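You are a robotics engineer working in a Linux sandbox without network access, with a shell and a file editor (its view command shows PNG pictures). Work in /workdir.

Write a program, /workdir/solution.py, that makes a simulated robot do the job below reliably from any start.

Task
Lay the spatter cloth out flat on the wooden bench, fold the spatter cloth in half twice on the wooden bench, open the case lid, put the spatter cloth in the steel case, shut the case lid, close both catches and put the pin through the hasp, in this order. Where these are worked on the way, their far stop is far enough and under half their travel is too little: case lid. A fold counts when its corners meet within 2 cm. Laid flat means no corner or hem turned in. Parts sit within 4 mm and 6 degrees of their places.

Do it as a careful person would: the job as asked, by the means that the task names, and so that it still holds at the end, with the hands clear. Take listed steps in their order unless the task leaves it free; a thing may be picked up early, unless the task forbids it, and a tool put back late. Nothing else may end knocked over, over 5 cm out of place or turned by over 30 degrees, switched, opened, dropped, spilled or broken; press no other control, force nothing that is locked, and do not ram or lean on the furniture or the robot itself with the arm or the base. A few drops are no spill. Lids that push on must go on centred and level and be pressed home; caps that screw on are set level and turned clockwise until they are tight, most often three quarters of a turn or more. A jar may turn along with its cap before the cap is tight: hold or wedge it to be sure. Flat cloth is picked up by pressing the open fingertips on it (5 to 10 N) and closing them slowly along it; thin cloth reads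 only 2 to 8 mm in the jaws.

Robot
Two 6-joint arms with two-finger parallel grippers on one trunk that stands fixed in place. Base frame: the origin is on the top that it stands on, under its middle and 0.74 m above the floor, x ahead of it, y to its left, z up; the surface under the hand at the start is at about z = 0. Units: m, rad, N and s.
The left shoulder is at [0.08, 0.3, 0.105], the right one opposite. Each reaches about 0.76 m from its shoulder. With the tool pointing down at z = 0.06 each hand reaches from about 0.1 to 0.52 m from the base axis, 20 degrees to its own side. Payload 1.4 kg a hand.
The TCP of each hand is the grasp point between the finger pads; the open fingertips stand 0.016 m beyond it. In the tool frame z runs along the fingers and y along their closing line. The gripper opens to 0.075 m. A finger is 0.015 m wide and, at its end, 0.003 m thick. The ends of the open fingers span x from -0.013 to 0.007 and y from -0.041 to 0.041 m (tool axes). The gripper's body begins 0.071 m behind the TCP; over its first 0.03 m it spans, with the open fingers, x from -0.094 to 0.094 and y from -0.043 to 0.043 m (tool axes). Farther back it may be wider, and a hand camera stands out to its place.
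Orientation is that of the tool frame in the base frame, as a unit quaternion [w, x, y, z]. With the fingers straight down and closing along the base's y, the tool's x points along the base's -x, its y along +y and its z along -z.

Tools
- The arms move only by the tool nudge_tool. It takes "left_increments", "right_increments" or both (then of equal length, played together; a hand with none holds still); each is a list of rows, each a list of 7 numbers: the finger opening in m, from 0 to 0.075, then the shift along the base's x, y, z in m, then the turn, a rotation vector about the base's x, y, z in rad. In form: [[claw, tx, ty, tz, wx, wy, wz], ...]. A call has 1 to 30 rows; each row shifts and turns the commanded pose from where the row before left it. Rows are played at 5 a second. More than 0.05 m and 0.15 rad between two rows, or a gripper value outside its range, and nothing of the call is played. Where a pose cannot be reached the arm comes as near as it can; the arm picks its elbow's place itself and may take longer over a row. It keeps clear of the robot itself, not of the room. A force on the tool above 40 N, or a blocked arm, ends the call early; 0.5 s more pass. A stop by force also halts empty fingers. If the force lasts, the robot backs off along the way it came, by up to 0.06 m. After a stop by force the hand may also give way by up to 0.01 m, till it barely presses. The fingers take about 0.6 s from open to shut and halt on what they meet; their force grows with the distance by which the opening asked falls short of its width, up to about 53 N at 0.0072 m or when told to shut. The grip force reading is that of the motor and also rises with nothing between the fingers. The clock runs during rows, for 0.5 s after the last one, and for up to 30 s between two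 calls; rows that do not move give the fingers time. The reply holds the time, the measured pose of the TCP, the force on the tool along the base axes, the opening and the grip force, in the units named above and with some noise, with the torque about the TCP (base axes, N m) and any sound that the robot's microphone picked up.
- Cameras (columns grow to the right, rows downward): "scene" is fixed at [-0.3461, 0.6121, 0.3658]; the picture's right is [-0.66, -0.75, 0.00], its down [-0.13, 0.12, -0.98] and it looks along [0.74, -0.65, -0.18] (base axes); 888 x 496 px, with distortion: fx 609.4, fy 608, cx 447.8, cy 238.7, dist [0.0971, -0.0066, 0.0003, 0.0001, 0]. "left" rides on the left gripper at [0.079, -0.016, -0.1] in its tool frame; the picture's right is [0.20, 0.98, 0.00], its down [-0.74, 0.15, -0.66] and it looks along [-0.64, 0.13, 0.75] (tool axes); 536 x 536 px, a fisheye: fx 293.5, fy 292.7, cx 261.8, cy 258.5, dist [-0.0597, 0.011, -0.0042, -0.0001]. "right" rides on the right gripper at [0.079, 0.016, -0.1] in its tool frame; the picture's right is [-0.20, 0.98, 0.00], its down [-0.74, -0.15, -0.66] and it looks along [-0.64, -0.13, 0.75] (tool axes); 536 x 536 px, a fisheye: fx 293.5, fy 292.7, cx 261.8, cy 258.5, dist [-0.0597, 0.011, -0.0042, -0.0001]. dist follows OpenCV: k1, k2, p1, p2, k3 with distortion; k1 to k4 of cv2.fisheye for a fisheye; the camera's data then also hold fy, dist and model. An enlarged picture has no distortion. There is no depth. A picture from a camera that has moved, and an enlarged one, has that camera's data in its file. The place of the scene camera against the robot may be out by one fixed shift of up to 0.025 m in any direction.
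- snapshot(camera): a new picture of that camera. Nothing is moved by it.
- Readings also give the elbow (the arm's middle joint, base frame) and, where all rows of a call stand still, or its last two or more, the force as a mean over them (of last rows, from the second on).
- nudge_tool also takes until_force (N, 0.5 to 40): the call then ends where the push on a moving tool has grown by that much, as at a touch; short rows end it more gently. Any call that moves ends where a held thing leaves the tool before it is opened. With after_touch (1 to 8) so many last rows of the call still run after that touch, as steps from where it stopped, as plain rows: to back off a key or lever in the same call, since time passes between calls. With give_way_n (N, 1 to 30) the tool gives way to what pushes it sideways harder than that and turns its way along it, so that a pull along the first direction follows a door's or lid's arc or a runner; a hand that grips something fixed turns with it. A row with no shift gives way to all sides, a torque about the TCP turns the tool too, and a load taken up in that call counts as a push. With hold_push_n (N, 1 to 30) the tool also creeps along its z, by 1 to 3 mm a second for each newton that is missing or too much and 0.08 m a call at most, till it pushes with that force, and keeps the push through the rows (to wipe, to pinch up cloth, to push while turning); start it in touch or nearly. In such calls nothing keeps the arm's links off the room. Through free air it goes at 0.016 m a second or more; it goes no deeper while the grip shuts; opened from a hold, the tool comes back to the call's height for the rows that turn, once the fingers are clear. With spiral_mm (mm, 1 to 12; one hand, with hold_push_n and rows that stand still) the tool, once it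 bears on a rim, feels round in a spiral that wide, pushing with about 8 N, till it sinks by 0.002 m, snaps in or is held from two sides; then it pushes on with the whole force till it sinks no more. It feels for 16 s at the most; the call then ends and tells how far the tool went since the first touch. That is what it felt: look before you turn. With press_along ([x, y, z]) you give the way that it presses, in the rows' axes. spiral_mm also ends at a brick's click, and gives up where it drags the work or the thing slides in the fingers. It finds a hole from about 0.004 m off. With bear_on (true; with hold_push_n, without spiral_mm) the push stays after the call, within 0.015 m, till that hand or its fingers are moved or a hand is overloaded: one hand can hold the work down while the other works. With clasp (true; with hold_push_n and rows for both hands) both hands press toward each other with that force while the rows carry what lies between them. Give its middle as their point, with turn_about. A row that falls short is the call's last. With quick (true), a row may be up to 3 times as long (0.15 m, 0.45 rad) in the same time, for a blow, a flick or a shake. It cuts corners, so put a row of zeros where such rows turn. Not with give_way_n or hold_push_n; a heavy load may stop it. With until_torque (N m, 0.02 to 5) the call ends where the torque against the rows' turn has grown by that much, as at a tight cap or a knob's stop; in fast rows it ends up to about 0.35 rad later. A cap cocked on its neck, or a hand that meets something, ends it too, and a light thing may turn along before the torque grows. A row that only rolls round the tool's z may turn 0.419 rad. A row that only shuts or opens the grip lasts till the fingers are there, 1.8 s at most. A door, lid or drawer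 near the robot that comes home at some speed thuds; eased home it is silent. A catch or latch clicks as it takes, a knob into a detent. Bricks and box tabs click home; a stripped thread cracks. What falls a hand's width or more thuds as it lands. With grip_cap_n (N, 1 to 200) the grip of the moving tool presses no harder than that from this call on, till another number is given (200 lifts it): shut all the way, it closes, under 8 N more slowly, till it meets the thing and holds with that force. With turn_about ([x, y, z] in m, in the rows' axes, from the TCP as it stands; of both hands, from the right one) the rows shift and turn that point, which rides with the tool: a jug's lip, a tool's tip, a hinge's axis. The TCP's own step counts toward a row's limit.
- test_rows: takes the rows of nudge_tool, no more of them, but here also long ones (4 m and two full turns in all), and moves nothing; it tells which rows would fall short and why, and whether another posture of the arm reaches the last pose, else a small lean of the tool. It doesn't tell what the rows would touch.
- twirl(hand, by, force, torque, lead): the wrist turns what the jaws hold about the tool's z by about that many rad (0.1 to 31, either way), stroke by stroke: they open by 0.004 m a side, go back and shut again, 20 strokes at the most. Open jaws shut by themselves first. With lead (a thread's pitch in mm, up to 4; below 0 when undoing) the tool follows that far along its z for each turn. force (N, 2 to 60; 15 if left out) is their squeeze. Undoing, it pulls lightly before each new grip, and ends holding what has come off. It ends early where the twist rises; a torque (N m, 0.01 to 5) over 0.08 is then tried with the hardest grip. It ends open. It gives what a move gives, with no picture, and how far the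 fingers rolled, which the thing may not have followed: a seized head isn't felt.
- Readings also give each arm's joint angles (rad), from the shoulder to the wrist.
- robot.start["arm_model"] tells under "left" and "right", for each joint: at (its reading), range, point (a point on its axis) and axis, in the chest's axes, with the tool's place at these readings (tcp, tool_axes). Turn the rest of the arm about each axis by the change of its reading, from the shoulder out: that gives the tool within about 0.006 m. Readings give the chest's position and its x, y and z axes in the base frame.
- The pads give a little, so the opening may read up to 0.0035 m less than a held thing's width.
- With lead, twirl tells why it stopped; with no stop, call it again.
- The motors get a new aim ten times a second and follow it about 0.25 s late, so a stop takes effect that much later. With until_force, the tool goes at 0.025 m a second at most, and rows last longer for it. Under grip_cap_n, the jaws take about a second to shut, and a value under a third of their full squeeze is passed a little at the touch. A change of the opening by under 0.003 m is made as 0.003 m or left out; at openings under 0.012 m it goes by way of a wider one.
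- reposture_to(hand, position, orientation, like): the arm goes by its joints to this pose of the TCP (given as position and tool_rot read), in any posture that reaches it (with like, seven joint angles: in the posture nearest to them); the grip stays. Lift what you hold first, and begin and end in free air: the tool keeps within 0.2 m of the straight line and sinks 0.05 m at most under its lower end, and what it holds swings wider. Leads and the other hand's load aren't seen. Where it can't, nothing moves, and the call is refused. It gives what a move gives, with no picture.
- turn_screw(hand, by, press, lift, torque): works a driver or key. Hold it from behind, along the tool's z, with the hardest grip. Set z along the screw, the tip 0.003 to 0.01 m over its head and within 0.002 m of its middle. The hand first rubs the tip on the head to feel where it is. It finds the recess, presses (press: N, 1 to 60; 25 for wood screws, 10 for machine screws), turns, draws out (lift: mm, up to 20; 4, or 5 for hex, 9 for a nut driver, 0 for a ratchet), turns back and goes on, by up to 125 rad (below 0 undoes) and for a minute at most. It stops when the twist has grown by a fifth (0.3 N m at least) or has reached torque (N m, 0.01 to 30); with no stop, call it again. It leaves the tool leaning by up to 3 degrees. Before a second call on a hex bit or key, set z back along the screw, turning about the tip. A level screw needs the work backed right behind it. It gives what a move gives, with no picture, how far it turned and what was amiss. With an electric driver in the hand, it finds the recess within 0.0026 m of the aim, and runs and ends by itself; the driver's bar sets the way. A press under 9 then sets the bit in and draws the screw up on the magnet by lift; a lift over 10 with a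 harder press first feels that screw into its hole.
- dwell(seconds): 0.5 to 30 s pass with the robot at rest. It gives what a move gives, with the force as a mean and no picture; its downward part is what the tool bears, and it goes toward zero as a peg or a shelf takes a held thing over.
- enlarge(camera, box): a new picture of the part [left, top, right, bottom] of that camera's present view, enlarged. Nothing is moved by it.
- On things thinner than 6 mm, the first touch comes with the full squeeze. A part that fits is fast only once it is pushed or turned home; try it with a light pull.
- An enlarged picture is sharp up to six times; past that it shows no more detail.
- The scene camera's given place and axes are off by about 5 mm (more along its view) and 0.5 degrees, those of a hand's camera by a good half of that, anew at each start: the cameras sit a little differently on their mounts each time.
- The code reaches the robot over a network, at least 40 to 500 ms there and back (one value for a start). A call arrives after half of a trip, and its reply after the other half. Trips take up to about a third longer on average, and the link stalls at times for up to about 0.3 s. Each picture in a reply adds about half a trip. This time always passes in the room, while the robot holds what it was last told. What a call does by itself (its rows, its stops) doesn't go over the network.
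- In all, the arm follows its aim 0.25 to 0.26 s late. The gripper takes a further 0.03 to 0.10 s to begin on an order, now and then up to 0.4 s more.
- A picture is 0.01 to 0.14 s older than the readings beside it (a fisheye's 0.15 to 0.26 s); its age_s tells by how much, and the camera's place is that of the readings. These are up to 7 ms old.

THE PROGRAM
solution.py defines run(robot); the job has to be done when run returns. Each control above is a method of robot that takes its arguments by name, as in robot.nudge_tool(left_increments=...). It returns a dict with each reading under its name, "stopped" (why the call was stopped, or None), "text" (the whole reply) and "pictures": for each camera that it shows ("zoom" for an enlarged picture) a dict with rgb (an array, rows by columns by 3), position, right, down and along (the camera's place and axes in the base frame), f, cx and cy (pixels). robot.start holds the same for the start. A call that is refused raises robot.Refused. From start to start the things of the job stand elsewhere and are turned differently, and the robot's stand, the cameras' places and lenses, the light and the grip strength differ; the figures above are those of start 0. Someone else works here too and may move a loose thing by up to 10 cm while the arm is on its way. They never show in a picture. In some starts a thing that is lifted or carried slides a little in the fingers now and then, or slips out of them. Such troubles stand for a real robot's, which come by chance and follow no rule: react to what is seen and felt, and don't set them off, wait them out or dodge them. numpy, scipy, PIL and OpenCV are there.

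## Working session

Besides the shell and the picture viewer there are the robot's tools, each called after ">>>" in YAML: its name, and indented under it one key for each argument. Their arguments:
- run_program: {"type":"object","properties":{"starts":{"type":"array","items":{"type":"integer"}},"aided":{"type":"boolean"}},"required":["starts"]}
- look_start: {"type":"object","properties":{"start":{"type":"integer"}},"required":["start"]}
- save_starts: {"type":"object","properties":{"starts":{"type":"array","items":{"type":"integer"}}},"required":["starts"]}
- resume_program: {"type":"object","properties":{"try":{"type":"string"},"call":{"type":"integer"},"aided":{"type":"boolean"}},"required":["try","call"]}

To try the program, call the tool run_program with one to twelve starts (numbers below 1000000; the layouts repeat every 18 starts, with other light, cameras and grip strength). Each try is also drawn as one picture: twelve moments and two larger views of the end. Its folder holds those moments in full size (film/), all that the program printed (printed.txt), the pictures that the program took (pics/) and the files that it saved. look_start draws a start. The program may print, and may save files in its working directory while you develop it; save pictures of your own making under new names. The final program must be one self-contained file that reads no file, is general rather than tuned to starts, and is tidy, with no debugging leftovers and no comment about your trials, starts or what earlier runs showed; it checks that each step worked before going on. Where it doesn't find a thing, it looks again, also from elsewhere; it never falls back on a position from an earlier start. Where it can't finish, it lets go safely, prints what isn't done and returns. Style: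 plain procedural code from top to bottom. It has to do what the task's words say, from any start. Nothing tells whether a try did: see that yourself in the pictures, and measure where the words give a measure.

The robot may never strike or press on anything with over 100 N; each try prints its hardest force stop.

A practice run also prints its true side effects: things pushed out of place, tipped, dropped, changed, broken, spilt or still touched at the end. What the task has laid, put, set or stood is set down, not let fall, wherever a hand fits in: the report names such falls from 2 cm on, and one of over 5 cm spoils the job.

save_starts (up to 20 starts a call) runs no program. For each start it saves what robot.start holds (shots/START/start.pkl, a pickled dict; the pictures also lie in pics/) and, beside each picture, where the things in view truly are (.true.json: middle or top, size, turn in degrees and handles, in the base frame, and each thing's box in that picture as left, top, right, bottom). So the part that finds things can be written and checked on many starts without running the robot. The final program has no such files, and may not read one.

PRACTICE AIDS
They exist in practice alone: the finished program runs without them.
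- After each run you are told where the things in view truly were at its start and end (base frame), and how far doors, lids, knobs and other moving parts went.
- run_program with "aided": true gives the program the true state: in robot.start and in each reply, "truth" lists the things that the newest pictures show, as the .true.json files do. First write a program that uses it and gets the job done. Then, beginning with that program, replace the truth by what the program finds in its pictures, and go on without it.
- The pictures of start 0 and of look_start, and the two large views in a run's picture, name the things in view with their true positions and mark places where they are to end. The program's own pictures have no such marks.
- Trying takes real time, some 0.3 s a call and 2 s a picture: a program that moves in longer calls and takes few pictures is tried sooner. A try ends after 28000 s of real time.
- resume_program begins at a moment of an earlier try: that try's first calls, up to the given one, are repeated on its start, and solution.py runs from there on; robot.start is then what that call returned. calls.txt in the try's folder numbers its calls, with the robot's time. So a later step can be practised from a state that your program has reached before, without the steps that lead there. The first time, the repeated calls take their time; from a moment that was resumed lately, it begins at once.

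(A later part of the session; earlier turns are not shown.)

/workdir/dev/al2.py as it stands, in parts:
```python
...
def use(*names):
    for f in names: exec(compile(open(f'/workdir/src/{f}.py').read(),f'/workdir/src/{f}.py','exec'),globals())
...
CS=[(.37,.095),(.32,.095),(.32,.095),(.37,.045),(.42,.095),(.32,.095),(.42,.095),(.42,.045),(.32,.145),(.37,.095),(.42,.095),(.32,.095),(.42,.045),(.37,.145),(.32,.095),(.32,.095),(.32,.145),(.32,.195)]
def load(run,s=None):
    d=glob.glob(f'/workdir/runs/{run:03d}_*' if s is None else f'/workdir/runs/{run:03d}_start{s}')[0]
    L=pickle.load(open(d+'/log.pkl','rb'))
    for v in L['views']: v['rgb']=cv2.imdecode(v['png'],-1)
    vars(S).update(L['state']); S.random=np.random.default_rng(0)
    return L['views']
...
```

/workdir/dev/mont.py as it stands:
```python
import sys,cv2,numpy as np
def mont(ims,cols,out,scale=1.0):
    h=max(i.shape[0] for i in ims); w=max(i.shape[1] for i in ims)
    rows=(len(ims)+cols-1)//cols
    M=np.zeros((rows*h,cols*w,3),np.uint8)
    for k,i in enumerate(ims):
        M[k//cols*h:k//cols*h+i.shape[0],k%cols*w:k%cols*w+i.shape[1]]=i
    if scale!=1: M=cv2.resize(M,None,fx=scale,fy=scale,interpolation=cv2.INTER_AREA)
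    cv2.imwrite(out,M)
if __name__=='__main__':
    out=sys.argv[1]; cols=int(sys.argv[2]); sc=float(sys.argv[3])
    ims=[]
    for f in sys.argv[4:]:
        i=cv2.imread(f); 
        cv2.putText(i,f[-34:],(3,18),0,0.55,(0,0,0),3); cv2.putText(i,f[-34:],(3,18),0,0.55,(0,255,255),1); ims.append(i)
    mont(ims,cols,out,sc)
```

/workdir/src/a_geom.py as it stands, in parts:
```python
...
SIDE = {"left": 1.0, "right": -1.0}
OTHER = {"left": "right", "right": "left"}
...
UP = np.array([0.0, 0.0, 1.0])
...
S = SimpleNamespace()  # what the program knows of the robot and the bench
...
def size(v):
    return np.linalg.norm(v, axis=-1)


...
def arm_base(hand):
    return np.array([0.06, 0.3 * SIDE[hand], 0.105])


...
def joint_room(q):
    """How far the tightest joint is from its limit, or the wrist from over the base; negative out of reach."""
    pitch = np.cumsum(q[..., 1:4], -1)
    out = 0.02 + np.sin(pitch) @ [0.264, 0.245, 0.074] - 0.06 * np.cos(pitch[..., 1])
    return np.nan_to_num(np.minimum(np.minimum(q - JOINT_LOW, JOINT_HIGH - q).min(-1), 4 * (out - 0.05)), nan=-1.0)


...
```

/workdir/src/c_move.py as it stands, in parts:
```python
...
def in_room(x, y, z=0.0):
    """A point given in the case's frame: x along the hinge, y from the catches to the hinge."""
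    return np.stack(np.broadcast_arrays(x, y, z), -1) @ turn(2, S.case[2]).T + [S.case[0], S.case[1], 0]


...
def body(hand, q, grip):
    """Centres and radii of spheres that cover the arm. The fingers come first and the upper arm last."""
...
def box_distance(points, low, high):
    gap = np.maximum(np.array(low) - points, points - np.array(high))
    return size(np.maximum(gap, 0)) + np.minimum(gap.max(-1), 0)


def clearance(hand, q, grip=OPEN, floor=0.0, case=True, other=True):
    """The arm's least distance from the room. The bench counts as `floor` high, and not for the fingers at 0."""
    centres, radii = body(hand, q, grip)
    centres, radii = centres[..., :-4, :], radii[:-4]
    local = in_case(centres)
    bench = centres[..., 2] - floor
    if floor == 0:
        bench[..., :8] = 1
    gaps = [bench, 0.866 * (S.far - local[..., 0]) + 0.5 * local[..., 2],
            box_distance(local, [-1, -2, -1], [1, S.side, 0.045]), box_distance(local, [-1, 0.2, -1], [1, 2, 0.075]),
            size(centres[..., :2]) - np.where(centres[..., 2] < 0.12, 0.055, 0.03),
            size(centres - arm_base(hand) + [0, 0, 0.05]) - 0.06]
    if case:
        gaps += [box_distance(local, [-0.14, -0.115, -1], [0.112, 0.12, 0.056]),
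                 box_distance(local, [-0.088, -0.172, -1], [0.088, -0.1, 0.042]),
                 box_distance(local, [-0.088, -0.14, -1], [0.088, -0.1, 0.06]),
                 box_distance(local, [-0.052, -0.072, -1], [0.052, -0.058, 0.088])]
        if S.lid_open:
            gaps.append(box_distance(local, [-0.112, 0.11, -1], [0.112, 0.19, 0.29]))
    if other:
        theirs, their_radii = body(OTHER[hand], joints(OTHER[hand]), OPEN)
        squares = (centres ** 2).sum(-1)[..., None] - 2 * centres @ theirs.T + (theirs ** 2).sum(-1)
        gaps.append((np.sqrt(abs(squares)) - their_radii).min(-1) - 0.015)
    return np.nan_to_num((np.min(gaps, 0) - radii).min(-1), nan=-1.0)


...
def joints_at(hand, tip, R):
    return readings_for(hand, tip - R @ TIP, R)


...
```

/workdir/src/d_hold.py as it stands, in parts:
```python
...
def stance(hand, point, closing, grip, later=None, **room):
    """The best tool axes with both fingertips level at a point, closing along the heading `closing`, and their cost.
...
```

```bash
cd /workdir; cat > /tmp/a.py <<'E'
exec(open('/workdir/dev/al2.py').read()); use('b_calib','c_move')
import re,collections
S.errors={h:np.zeros(17) for h in SIDE}
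o=pickle.load(open('/workdir/runs/014_start0/rows.pkl','rb'))
print(collections.Counter((e[0],(re.findall(r'\(row \d+: ([^;]*);',e[6])+[''])[0][:50]) for e in o))
for kind,h,q,P,R,qo,t,_ in o:
    m=re.search(r'\(row (\d+): ([^;]*); short by ([\d.]+) m',t)
    c,r=body(h,np.nan_to_num(q),.05); oc,orr=body(OTHER[h],qo,.075)
    own=(size(c[:,:25,None]-c[:,None,-4:])-r[:25,None]-r[-4:]).min(2); base=size(c[:,:25]-arm_base(h)+[0,0,.05])-.06-r[:25]
    oth=(size(c[:,:-4,None]-oc)-r[:-4,None]-orr).min(2); mast=size(c[:,:-4,:2])-np.where(c[:,:-4,2]<.12,.055,.03)-r[:-4]
    g=[own,base] if kind==0 else [mast,own] if kind==1 else [oth]
    if m and 'meet' in m[2]:
        k=max(int(m[1])-2,0); print(kind,k,m[2][18:],*[(int(a[k].min()*1000),int(a[k].argmin())) for a in g],'z',P[k,2],end=' | ')
    elif not m:
        ok=joint_room(q)>0
        if min(a[ok].min() for a in g)<0.01: print(kind,'free',[int(a[ok].min()*1000) for a in g],end=' | ')
E
python3 /tmp/a.py
```

```text
Counter({(0, "the arm would meet the robot's body"): 50, (2, ''): 25, (1, "the arm would meet the robot's body"): 25, (1, ''): 24, (2, 'the arm would meet the other arm'): 17, (2, "the arm can't take that pose from this posture"): 5, (2, 'the arm is stretched'): 3, (1, 'the arm would meet the other arm'): 1})
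0 12  the robot's body (58, 8) (57, 6) z 0.02 | 1 free [-24, 221] | 2 free [-19] | 0 16  the robot's body (17, 10) (24, 4) z 0.06 | 1 free [-8, 244] | 2 free [-2] | 0 14  the robot's body (8, 24) (25, 24) z 0.02 | 1 free [-31, 160] | 0 13  the robot's body (69, 6) (55, 2) z 0.02 | 1 18  the robot's body (-15, 27) (184, 24) z 0.02 | 0 10  the robot's body (6, 24) (3, 24) z 0.02 | 1 23  the robot's body (-8, 13) (168, 22) z 0.02 | 2 19  the other arm (8, 12) z 0.17246982443925085 | 0 17  the robot's body (-10, 24) (45, 0) z 0.06 | 1 21  the robot's body (-15, 14) (137, 24) z 0.02 | 2 free [-12] | 0 8  the robot's body (9, 24) (15, 24) z 0.02 | 1 18  the robot's body (-22, 26) (238, 22) z 0.1 | 2 free [-9] | 0 16  the robot's body (13, 24) (17, 24) z 0.02 | 1 free [-44, 190] | 2 24  the other arm (22, 10) z 0.29185290467989566 | 0 12  the robot's body (59, 11) (54, 11) z 0.02 | 0 0  the robot's body (155, 9) (151, 7) z 0.02 | 1 23  the robot's body (-52, 25) (107, 24) z 0.1 | 2 free [-14] | 0 12  the robot's body (24, 18) (29, 9) z 0.06 | 1 23  the robot's body (72, 24) (253, 22) z 0.02 | 2 21  the other arm (-7, 25) z 0.0659996194215266 | 0 8  the robot's body (9, 24) (2, 24) z 0.02 | 2 24  the other arm (-8, 25) z 0.0647498249722093 | 0 12  the robot's body (78, 7) (63, 3) z 0.02 | 1 7  the robot's body (-2, 24) (147, 22) z 0.02 | 2 free [-2] | 0 14  the robot's body (23, 24) (-18, 24) z 0.02 | 1 20  the robot's body (-37, 27) (156, 24) z 0.1 | 2 free [0] | 0 20  the robot's body (9, 18) (7, 9) z 0.02 | 1 13  the robot's body (-30, 22) (150, 24) z 0.02 | 2 free [-18] | 0 14  the robot's body (60, 8) (48, 2) z 0.02 | 1 23  the robot's body (-33, 31) (200, 24) z 0.02 | 2 free [6] | 0 11  the robot's body (45, 11) (50, 11) z 0.06 | 1 24  the robot's body (-15, 31) (243, 24)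 z 0.02 | 2 24  the other arm (31, 5) z 0.2917782543478633 | 0 10  the robot's body (65, 19) (51, 10) z 0.02 | 1 free [-7, 113] | 0 20  the robot's body (7, 24) (16, 2) z 0.02 | 1 free [-11, 243] | 0 13  the robot's body (29, 8) (41, 8) z 0.06 | 1 free [5, 170] | 0 14  the robot's body (1, 24) (-10, 24) z 0.02 | 1 9  the other arm (8, 30) (243, 24) z 0.1 | 0 20  the robot's body (22, 24) (17, 24) z 0.02 | 1 22  the robot's body (7, 18) (223, 22) z 0.02 | 2 free [0] | 0 20  the robot's body (14, 24) (18, 7) z 0.02 | 1 23  the robot's body (-32, 24) (184, 24) z 0.02 | 0 14  the robot's body (12, 18) (9, 9) z 0.02 | 1 21  the robot's body (-62, 27) (227, 24) z 0.1 | 2 15  the other arm (-12, 25) z 0.055875656225017965 | 0 12  the robot's body (38, 24) (60, 24) z 0.02 | 1 23  the robot's body (-36, 27) (250, 22) z 0.1 | 0 0  the robot's body (70, 24) (73, 24) z 0.02 | 1 17  the robot's body (54, 24) (245, 24) z 0.02 | 2 21  the other arm (-9, 25) z 0.05323463959639854 | 0 16  the robot's body (-8, 24) (47, 0) z 0.06 | 1 19  the robot's body (-7, 13) (143, 24) z 0.02 | 0 21  the robot's body (14, 8) (7, 2) z 0.02 | 1 free [-35, 258] | 0 19  the robot's body (-2, 24) (16, 3) z 0.06 | 1 free [1, 228] | 2 19  the other arm (39, 12) z 0.29977254004187404 | 0 13  the robot's body (18, 22) (10, 19) z 0.02 | 1 free [-54, 203] | 2 free [-4] | 0 23  the robot's body (-13, 24) (-11, 1) z 0.06 | 1 free [-48, 220] | 0 15  the robot's body (7, 24) (21, 24) z 0.02 | 1 free [-53, 193] | 2 free [-13] | 0 18  the robot's body (21, 6) (16, 0) z 0.06 | 1 free [-25, 184] | 0 17  the robot's body (42, 9) (35, 3) z 0.02 | 1 14  the robot's body (-28, 27) (142, 24) z 0.02 | 0 13  the robot's body (23, 24) (27, 24) z 0.06 | 1 22  the robot's body (-35, 27) (203, 24) z 0.1 | 0 10  the robot's body (28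, 24) (62, 9) z 0.06 | 2 15  the other arm (43, 25) z 0.2146133451979421 | 0 17  the robot's body (24, 8) (20, 6) z 0.02 | 1 22  the robot's body (8, 19) (229, 22) z 0.02 | 0 16  the robot's body (30, 8) (27, 8) z 0.02 | 1 free [9, 151] | 2 16  the other arm (33, 12) z 0.1494590226225106 | 0 0  the robot's body (145, 8) (140, 8) z 0.02 | 1 14  the robot's body (-31, 24) (135, 22) z 0.02 | 2 21  the other arm (16, 5) z 0.2567327827708783 | 0 9  the robot's body (13, 24) (-1, 24) z 0.02 | 1 free [-57, 168] | 2 13  the other arm (47, 13) z 0.26080388331457804 | 0 16  the robot's body (19, 10) (26, 4) z 0.06 | 1 free [-2, 198] | 2 23  the other arm (-5, 25) z 0.08100769145435384 | 0 12  the robot's body (53, 6) (58, 4) z 0.06 | 1 19  the robot's body (-41, 27) (260, 24) z 0.1 | 2 17  the other arm (0, 25) z 0.14391098754651904 | 0 10  the robot's body (14, 24) (18, 24) z 0.02 | 1 free [-30, 248] | 0 18  the robot's body (10, 24) (32, 3) z 0.02 | 1 free [-35, 222] | 2 free [2] | 0 13  the robot's body (26, 18) (17, 9) z 0.02 | 1 24  the robot's body (16, 24) (225, 24) z 0.02 | 0 13  the robot's body (9, 24) (28, 24) z 0.02 | 1 15  the robot's body (62, 24) (251, 24) z 0.02 | 2 24  the other arm (-4, 1) z 0.23196972207078848 | 0 15  the robot's body (0, 24) (50, 24) z 0.06 | 1 free [-63, 92] | 2 19  the other arm (1, 25) z 0.09879173311375287 | 0 7  the robot's body (13, 24) (11, 24) z 0.02 | 1 free [-24, 206] | 0 12  the robot's body (10, 24) (-7, 24) z 0.02 | 1 21  the robot's body (-40, 26) (230, 24) z 0.1 | 2 17  the other arm (23, 25) z 0.2242739384645194 | 0 7  the robot's body (13, 24) (-13, 24) z 0.02 | 1 free [-2, 183] | 
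```

```bash
cd /workdir; cat > /tmp/a.py <<'E'
exec(open('/workdir/dev/al2.py').read()); use('b_calib','c_move')
import re,collections
np.set_printoptions(precision=3)
S.errors={h:np.zeros(17) for h in SIDE}
o=pickle.load(open('/workdir/runs/014_start0/rows.pkl','rb'))
for kind,h,q,P,R,qo,t,_ in o:
    m=re.search(r'\(row (\d+): ([^;]*); short by ([\d.]+) m',t)
    if not(m and 'meet' in m[2]): continue
    k=max(int(m[1])-2,0); c,r=body(h,q[k],.05); oc,orr=body(OTHER[h],qo,.075)
    own=(size(c[:25,None]-c[None,-4:])-r[:25,None]-r[-4:]).min(); mast=(size(c[:-4,:2])-np.where(c[:-4,2]<.12,.055,.03)-r[:-4]).min()
    if kind==0 and own>.025 or kind==1 and mast>-.01:
        j=(c[:25,2]-r[:25]).argmin(); i=(c[:25,0]-r[:25]).argmin()
        print(kind,k,int(own*1e3),int(mast*1e3),'tcp',P[k],'low',j,c[j]-r[j]*UP,'near',i,c[i]-[r[i],0,0])
    if kind==2:
        d=size(c[:-4,None]-oc)-r[:-4,None]-orr; i,j=np.unravel_index(d.argmin(),d.shape)
        if d.min()>.015: print('arm',int(d.min()*1e3),i,j,c[i],oc[j])
E
python3 /tmp/a.py
```

```text
0 12 58 199 tcp [ 0.078 -0.453  0.02 ] low 1 [ 0.075 -0.477 -0.002] near 24 [-0.044 -0.442  0.108]
0 13 69 284 tcp [ 0.111 -0.437  0.02 ] low 1 [ 0.117 -0.453 -0.008] near 24 [ 0.004 -0.501  0.102]
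1 23 168 -8 tcp [ 0.099 -0.016  0.02 ] low 24 [0.188 0.086 0.   ] near 13 [0.043 0.02  0.111]
arm 22 10 30 [ 0.322 -0.229  0.352] [ 0.314 -0.298  0.386]
0 12 59 67 tcp [ 0.111 -0.155  0.02 ] low 0 [ 0.121 -0.137 -0.005] near 24 [ 0.078 -0.065  0.12 ]
0 0 155 -33 tcp [ 0.084 -0.051  0.02 ] low 0 [ 0.081 -0.027 -0.001] near 24 [-0.006 -0.01   0.128]
1 23 253 72 tcp [ 0.102 -0.162  0.02 ] low 0 [ 0.098 -0.143 -0.007] near 24 [ 0.025 -0.113  0.133]
0 12 78 30 tcp [ 0.08  -0.147  0.02 ] low 0 [ 0.074 -0.129 -0.006] near 24 [ 0.012 -0.074  0.123]
1 7 147 -2 tcp [ 0.191 -0.026  0.02 ] low 0 [ 0.201 -0.015 -0.01 ] near 24 [0.048 0.024 0.049]
0 14 60 63 tcp [ 0.143 -0.19   0.02 ] low 1 [ 0.162 -0.18  -0.005] near 12 [ 0.057 -0.132  0.073]
0 11 45 66 tcp [ 0.074 -0.139  0.06 ] low 1 [ 0.063 -0.162  0.042] near 24 [-0.007 -0.116  0.179]
arm 31 5 28 [ 0.265 -0.25   0.301] [ 0.196 -0.299  0.342]
0 10 65 105 tcp [ 0.211 -0.222  0.02 ] low 1 [ 0.234 -0.208  0.004] near 15 [ 0.099 -0.166  0.061]
0 13 29 94 tcp [ 0.148 -0.417  0.06 ] low 0 [ 0.148 -0.391  0.041] near 24 [ 0.009 -0.404  0.123]
1 9 243 8 tcp [ 0.224 -0.187  0.1  ] low 1 [ 0.219 -0.197  0.069] near 22 [ 0.061 -0.175  0.188]
1 22 223 7 tcp [ 0.073 -0.114  0.02 ] low 24 [ 0.122  0.012 -0.006] near 13 [ 0.012 -0.091  0.113]
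0 12 38 19 tcp [ 0.142 -0.17   0.02 ] low 0 [ 0.122 -0.187  0.002] near 15 [ 0.049 -0.093  0.066]
0 0 70 -33 tcp [ 0.176 -0.079  0.02 ] low 0 [ 0.167 -0.087 -0.011] near 22 [ 0.027 -0.024  0.111]
1 17 245 54 tcp [ 0.138 -0.2    0.02 ] low 0 [ 0.156 -0.19  -0.006] near 24 [ 0.064 -0.099  0.092]
1 19 143 -7 tcp [ 0.104 -0.003  0.02 ] low 0 [ 0.125 -0.017  0.002] near 13 [ 0.036 -0.036  0.106]
arm 39 12 29 [ 0.258 -0.21   0.406] [ 0.254 -0.298  0.394]
0 17 42 59 tcp [ 0.097 -0.192  0.02 ] low 0 [ 0.084 -0.176 -0.005] near 24 [-0.021 -0.185  0.113]
0 10 28 357 tcp [ 0.119 -0.46   0.06 ] low 13 [ 0.034 -0.474 -0.017] near 22 [-0.066 -0.498  0.073]
arm 43 25 28 [ 0.21  -0.176  0.403] [ 0.196 -0.299  0.342]
1 22 229 8 tcp [ 0.068 -0.104  0.02 ] low 0 [ 0.063 -0.083 -0.004] near 24 [-0.048 -0.109  0.115]
0 16 30 151 tcp [ 0.143 -0.211  0.02 ] low 1 [ 0.162 -0.203 -0.005] near 0 [ 0.11  -0.212  0.02 ]
arm 33 12 24 [ 0.295 -0.216  0.233] [ 0.316 -0.28   0.233]
0 0 145 -64 tcp [ 0.104 -0.054  0.02 ] low 0 [ 0.106 -0.082  0.006] near 20 [-0.032 -0.035  0.085]
arm 16 5 35 [ 0.173 -0.241  0.253] [ 0.168 -0.299  0.284]
arm 47 13 28 [ 0.22  -0.193  0.365] [ 0.196 -0.299  0.342]
0 12 53 169 tcp [ 0.093 -0.451  0.06 ] low 1 [ 0.098 -0.475  0.04 ] near 24 [-0.024 -0.469  0.153]
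0 13 26 129 tcp [ 0.2   -0.343  0.02 ] low 1 [ 0.182 -0.329 -0.004] near 22 [ 0.088 -0.411  0.137]
1 24 225 16 tcp [ 0.1  -0.17  0.02] low 10 [ 0.164 -0.14  -0.022] near 24 [ 0.06  -0.044  0.065]
1 15 251 62 tcp [ 0.13  -0.187  0.02 ] low 0 [ 0.139 -0.192 -0.011] near 1 [ 0.101 -0.195  0.034]
arm 23 25 28 [ 0.189 -0.186  0.372] [ 0.196 -0.299  0.342]
```

```bash
cd /workdir; cat > /tmp/a.py <<'E'
exec(open('/workdir/dev/al2.py').read()); use('b_calib','c_move')
import re,collections
np.set_printoptions(precision=3)
S.errors={h:np.zeros(17) for h in SIDE}
o=pickle.load(open('/workdir/runs/014_start0/rows.pkl','rb'))
E=[]
for kind,h,q,P,R,qo,t,_ in o:
    m=re.search(r'\(row (\d+): ([^;]*); short by ([\d.]+) m',t)
    if kind==2 or not(m and 'body' in m[2]): continue
    k=int(m[1])-2
    if k<1: continue
    c,r=body(h,q[k-1:k+1].mean(0),.075); E.append((kind,c,r,P[k]))
for top in (0.01,0.03,0.05,0.07):
  G=[]
  for kind,c,r,p in E:
    own=(size(c[:25,None]-c[None,-4:])-r[:25,None]-r[-4:]).min(); mast=(size(c[:-4,:2])-np.where(c[:-4,2]<.12,.055,.03)-r[:-4]).min()
    pl=box_distance(c[:25],[.025,-.4,-1],[.095,-.2,top])-r[:25]
    G.append((kind,own,mast,pl.min(),pl.argmin()))
  G=np.array(G); sel=(G[:,1]>.016)&(G[:,2]>0); print(top,np.sort((G[sel,3]*1e3).astype(int)))
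print(np.sort((G[G[:,0]==0,1]*1e3).astype(int)))
E
python3 /tmp/a.py
```

```text
0.01 [  4   8  10  13  14  14  14  16  16  17  20  21  22  23  23  27  30  31  34  37  39  41  41  41  42  46  49  51  59  60  73 164]
0.03 [  0   0   0   4   6   7   8   9  10  11  11  11  12  13  13  16  20  20  23  24  26  28  29  31  31  36  42  43  50  51  57 162]
0.05 [  0   0   0   3   4   5   5   6   6   7   7   8   8   9  10  11  12  13  15  15  16  21  21  22  24  32  33  36  43  45  50 162]
0.07 [  0   0   0   1   3   3   3   5   6   6   6   7   7   7   8   8  10  12  12  13  13  15  19  21  24  26  29  31  33  34  49 162]
[-11  -7  -6   0   2   2   8   9   9  10  11  11  11  12  12  12  12  13  13  15  15  16  16  16  16  16  17  17  20  22  23  23  23  24  24  29  30  36  40  41  45  50
  50  53  57  61  70]
```

```bash
cd /workdir; python3 - <<'E'
import re
s=open('src/c_move.py').read()
s=s.replace("""    centres, radii = body(hand, q, grip)
    centres, radii = centres[..., :-4, :], radii[:-4]
""","""    centres, radii = body(hand, q, grip)
    own = size(centres[..., :-4, None, :] - centres[..., None, -4:-1, :]).min(-1) - radii[-1] - 0.008
    own[..., -4:] = 1
    centres, radii = centres[..., :-4, :], radii[:-4]
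""")
s=s.replace("gaps = [bench, 0.866","gaps = [own, bench, 0.866")
s=s.replace(".min(-1) - 0.015)",".min(-1) - 0.025)")
open('src/c_move.py','w').write(s)
E
cat > /tmp/a.py <<'E'
exec(open('/workdir/dev/al2.py').read()); use('b_calib','c_move','d_hold')
S.errors={h:np.zeros(17) for h in SIDE}; S.case=np.array([.32,.095,0]); S.far=.115; S.side=-.55; S.lid_open=False
Rs=Rotation.random(40000,random_state=0).as_matrix(); Rs=Rs[(abs(Rs[:,0,1])>0.85)&(Rs[:,2,2]<0.3)]
print(len(Rs))
for z in (.012,.05,.1,.15,.2,.25,.28,.31):
    row=[]
    for y in (-.43,-.38,-.33,-.28):
        for x in np.arange(.08,.4,.01):
            q=joints_at('right',np.array([x,y,z]),Rs); ok=joint_room(q)>.08
            if ok.any():
                c=clearance('right',q[ok],0,other=False)>.008
                if c.sum()>2: R=Rs[ok][c]; k=R[:,2,2].argmin(); row.append((round(x,2),R[k][:,2].round(1).tolist())); break
    print(z,*[f'{a} {b}' for a,b in row])
E
python3 /tmp/a.py
```

```text
3563
0.012 0.08 [-0.2, -0.2, -1.0] 0.08 [-0.1, 0.1, -1.0] 0.12 [-0.2, 0.2, -1.0] 0.12 [-0.4, -0.3, -0.9]
0.05 0.08 [0.0, -0.0, -1.0] 0.08 [-0.1, 0.0, -1.0] 0.13 [-0.1, 0.1, -1.0] 0.13 [-0.3, -0.0, -1.0]
0.1 0.08 [0.0, -0.0, -1.0] 0.08 [0.0, -0.0, -1.0] 0.14 [0.0, -0.1, -1.0] 0.15 [0.0, -0.1, -1.0]
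0.15 0.08 [0.0, -0.2, -1.0] 0.12 [0.2, -0.3, -0.9] 0.18 [0.3, -0.0, -0.9] 0.18 [0.3, 0.1, -0.9]
0.2 0.08 [0.1, -0.5, -0.9] 0.17 [0.4, -0.3, -0.9] 0.21 [0.4, -0.2, -0.9] 0.21 [0.5, -0.0, -0.9]
0.25 0.14 [0.3, -0.5, -0.8] 0.2 [0.4, -0.4, -0.8] 0.25 [0.5, 0.0, -0.9] 0.25 [0.5, 0.2, -0.9]
0.28 0.16 [0.4, -0.5, -0.7] 0.23 [0.5, -0.4, -0.8] 0.3 [0.5, -0.1, -0.9] 0.31 [0.5, 0.0, -0.9]
0.31 0.18 [0.4, -0.6, -0.7] 0.26 [0.5, -0.5, -0.7] 0.36 [0.5, -0.6, -0.6] 0.38 [0.5, 0.3, -0.8]
```

```bash
cd /workdir; cat > /tmp/a.py <<'E'
exec(open('/workdir/dev/al2.py').read()); use('b_calib','c_move','d_hold')
S.errors={h:np.zeros(17) for h in SIDE}; S.far=.12; S.side=-.5; S.lid_open=False
def st(h,p,cl,g):
    R,c=stance(h,p,cl,g,other=False); return f"{min(c,99):4.1f}/{np.arccos(-R[2,2]):.1f}"
for C in sorted(set(CS)):
    S.case=np.array([*C,0])
    for far in (C[0]+.095,.41,.44):
        if far>C[0]+.096: continue
        f=far-C[0]
        print(C,round(far,3),'farL',st('left',in_room(f-.006,-.21,.001),0,.037),'farR',st('right',in_room(f-.006,-.474,.001),0,.037),'nearL',st('left',in_room(f-.294,-.21,.001),0,.037),'nearR',st('right',in_room(f-.294,-.474,.001),0,.037),
          'lefthem far',st('left',in_room(f-.018,-.198,.001),np.pi/2,.037),'near(right arm)',st('right',in_room(f-.282,-.198,.001),np.pi/2,.037),'midL',st('left',in_room(f-.15,-.214,.001),0,.07),'midR',st('right',in_room(f-.15,-.47,.001),0,.07))
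E
python3 /tmp/a.py
```

```text
(0.32, 0.095) 0.415 farL  6.4/0.4 farR  0.3/0.0 nearL  0.0/0.1 nearR  1.7/0.2 lefthem far  4.8/0.6 near(right arm)  0.0/0.0 midL  0.0/0.2 midR  0.1/0.0
(0.32, 0.095) 0.41 farL  5.0/0.4 farR  0.1/0.0 nearL  0.0/0.1 nearR  1.9/0.1 lefthem far  4.8/0.6 near(right arm)  0.0/0.0 midL  0.0/0.2 midR  0.1/0.0
(0.32, 0.145) 0.415 farL  0.3/0.3 farR  0.3/0.0 nearL  0.0/0.0 nearR 42.7/0.1 lefthem far  3.1/0.5 near(right arm)  0.0/0.0 midL  0.0/0.1 midR  0.1/0.0
(0.32, 0.145) 0.41 farL  0.2/0.3 farR  0.1/0.0 nearL  0.0/0.0 nearR 50.5/0.1 lefthem far  3.1/0.5 near(right arm)  0.0/0.0 midL  0.0/0.1 midR  0.1/0.0
(0.32, 0.195) 0.415 farL  0.3/0.2 farR  0.3/0.0 nearL  0.0/0.0 nearR 87.2/0.2 lefthem far  3.1/0.5 near(right arm)  0.0/0.1 midL  0.0/0.0 midR  0.0/0.0
(0.32, 0.195) 0.41 farL  0.1/0.2 farR  0.1/0.0 nearL  0.0/0.0 nearR 99.0/0.2 lefthem far  3.1/0.5 near(right arm)  0.1/0.1 midL  0.0/0.0 midR  0.0/0.0
(0.37, 0.045) 0.465 farL 99.0/0.7 farR  0.3/0.0 nearL  0.0/0.2 nearR  0.1/0.3 lefthem far 26.4/0.8 near(right arm)  0.0/0.0 midL  1.9/0.4 midR  0.1/0.2
(0.37, 0.045) 0.41 farL 60.7/0.6 farR  0.1/0.0 nearL  0.0/0.2 nearR  0.3/0.3 lefthem far 18.8/0.6 near(right arm)  0.0/0.0 midL  0.1/0.3 midR  0.1/0.2
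(0.37, 0.045) 0.44 farL 99.0/0.6 farR  0.1/0.0 nearL  0.0/0.2 nearR  0.1/0.3 lefthem far 19.7/0.6 near(right arm)  0.0/0.0 midL  0.2/0.4 midR  0.1/0.2
(0.37, 0.095) 0.465 farL 60.9/0.6 farR  0.3/0.0 nearL  0.0/0.1 nearR  0.1/0.3 lefthem far  6.6/0.6 near(right arm)  0.0/0.0 midL  0.1/0.3 midR  0.1/0.0
(0.37, 0.095) 0.41 farL  5.0/0.4 farR  0.1/0.0 nearL  0.0/0.1 nearR  1.9/0.1 lefthem far  4.8/0.6 near(right arm)  0.0/0.0 midL  0.0/0.2 midR  0.1/0.0
(0.37, 0.095) 0.44 farL 21.5/0.5 farR  0.1/0.0 nearL  0.0/0.1 nearR  0.3/0.2 lefthem far  4.8/0.6 near(right arm)  0.0/0.0 midL  0.0/0.2 midR  0.1/0.0
(0.37, 0.145) 0.465 farL  6.6/0.4 farR  0.3/0.0 nearL  0.0/0.0 nearR  0.3/0.4 lefthem far  3.1/0.5 near(right arm)  0.0/0.0 midL  0.0/0.1 midR  0.1/0.0
(0.37, 0.145) 0.41 farL  0.4/0.3 farR  0.1/0.0 nearL  0.0/0.0 nearR 50.5/0.1 lefthem far  3.1/0.5 near(right arm)  0.0/0.0 midL  0.0/0.1 midR  0.1/0.0
(0.37, 0.145) 0.44 farL  1.4/0.4 farR  0.1/0.0 nearL  0.0/0.0 nearR  4.1/0.5 lefthem far  3.1/0.5 near(right arm)  0.0/0.0 midL  0.0/0.1 midR  0.1/0.0
(0.42, 0.045) 0.515 farL 99.0/0.7 farR  0.3/0.0 nearL  0.1/0.3 nearR  0.1/0.3 lefthem far 99.0/0.8 near(right arm)  0.0/0.0 midL 13.4/0.5 midR  0.1/0.2
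(0.42, 0.045) 0.41 farL 60.7/0.6 farR  0.1/0.0 nearL  0.0/0.2 nearR  0.3/0.3 lefthem far 18.8/0.6 near(right arm)  0.0/0.0 midL  0.1/0.3 midR  0.1/0.2
(0.42, 0.045) 0.44 farL 99.0/0.6 farR  0.1/0.0 nearL  0.0/0.2 nearR  0.1/0.3 lefthem far 19.7/0.6 near(right arm)  0.0/0.0 midL  0.2/0.4 midR  0.1/0.2
(0.42, 0.095) 0.515 farL 99.0/0.7 farR  0.3/0.0 nearL  0.0/0.1 nearR  0.1/0.0 lefthem far 12.6/0.6 near(right arm)  0.0/0.0 midL  0.6/0.4 midR  0.1/0.0
(0.42, 0.095) 0.41 farL  4.8/0.4 farR  0.1/0.0 nearL  0.0/0.1 nearR  1.9/0.1 lefthem far  4.8/0.6 near(right arm)  0.0/0.0 midL  0.0/0.2 midR  0.1/0.0
(0.42, 0.095) 0.44 farL 21.5/0.5 farR  0.1/0.0 nearL  0.0/0.1 nearR  0.3/0.2 lefthem far  4.8/0.6 near(right arm)  0.0/0.0 midL  0.0/0.2 midR  0.1/0.0
```

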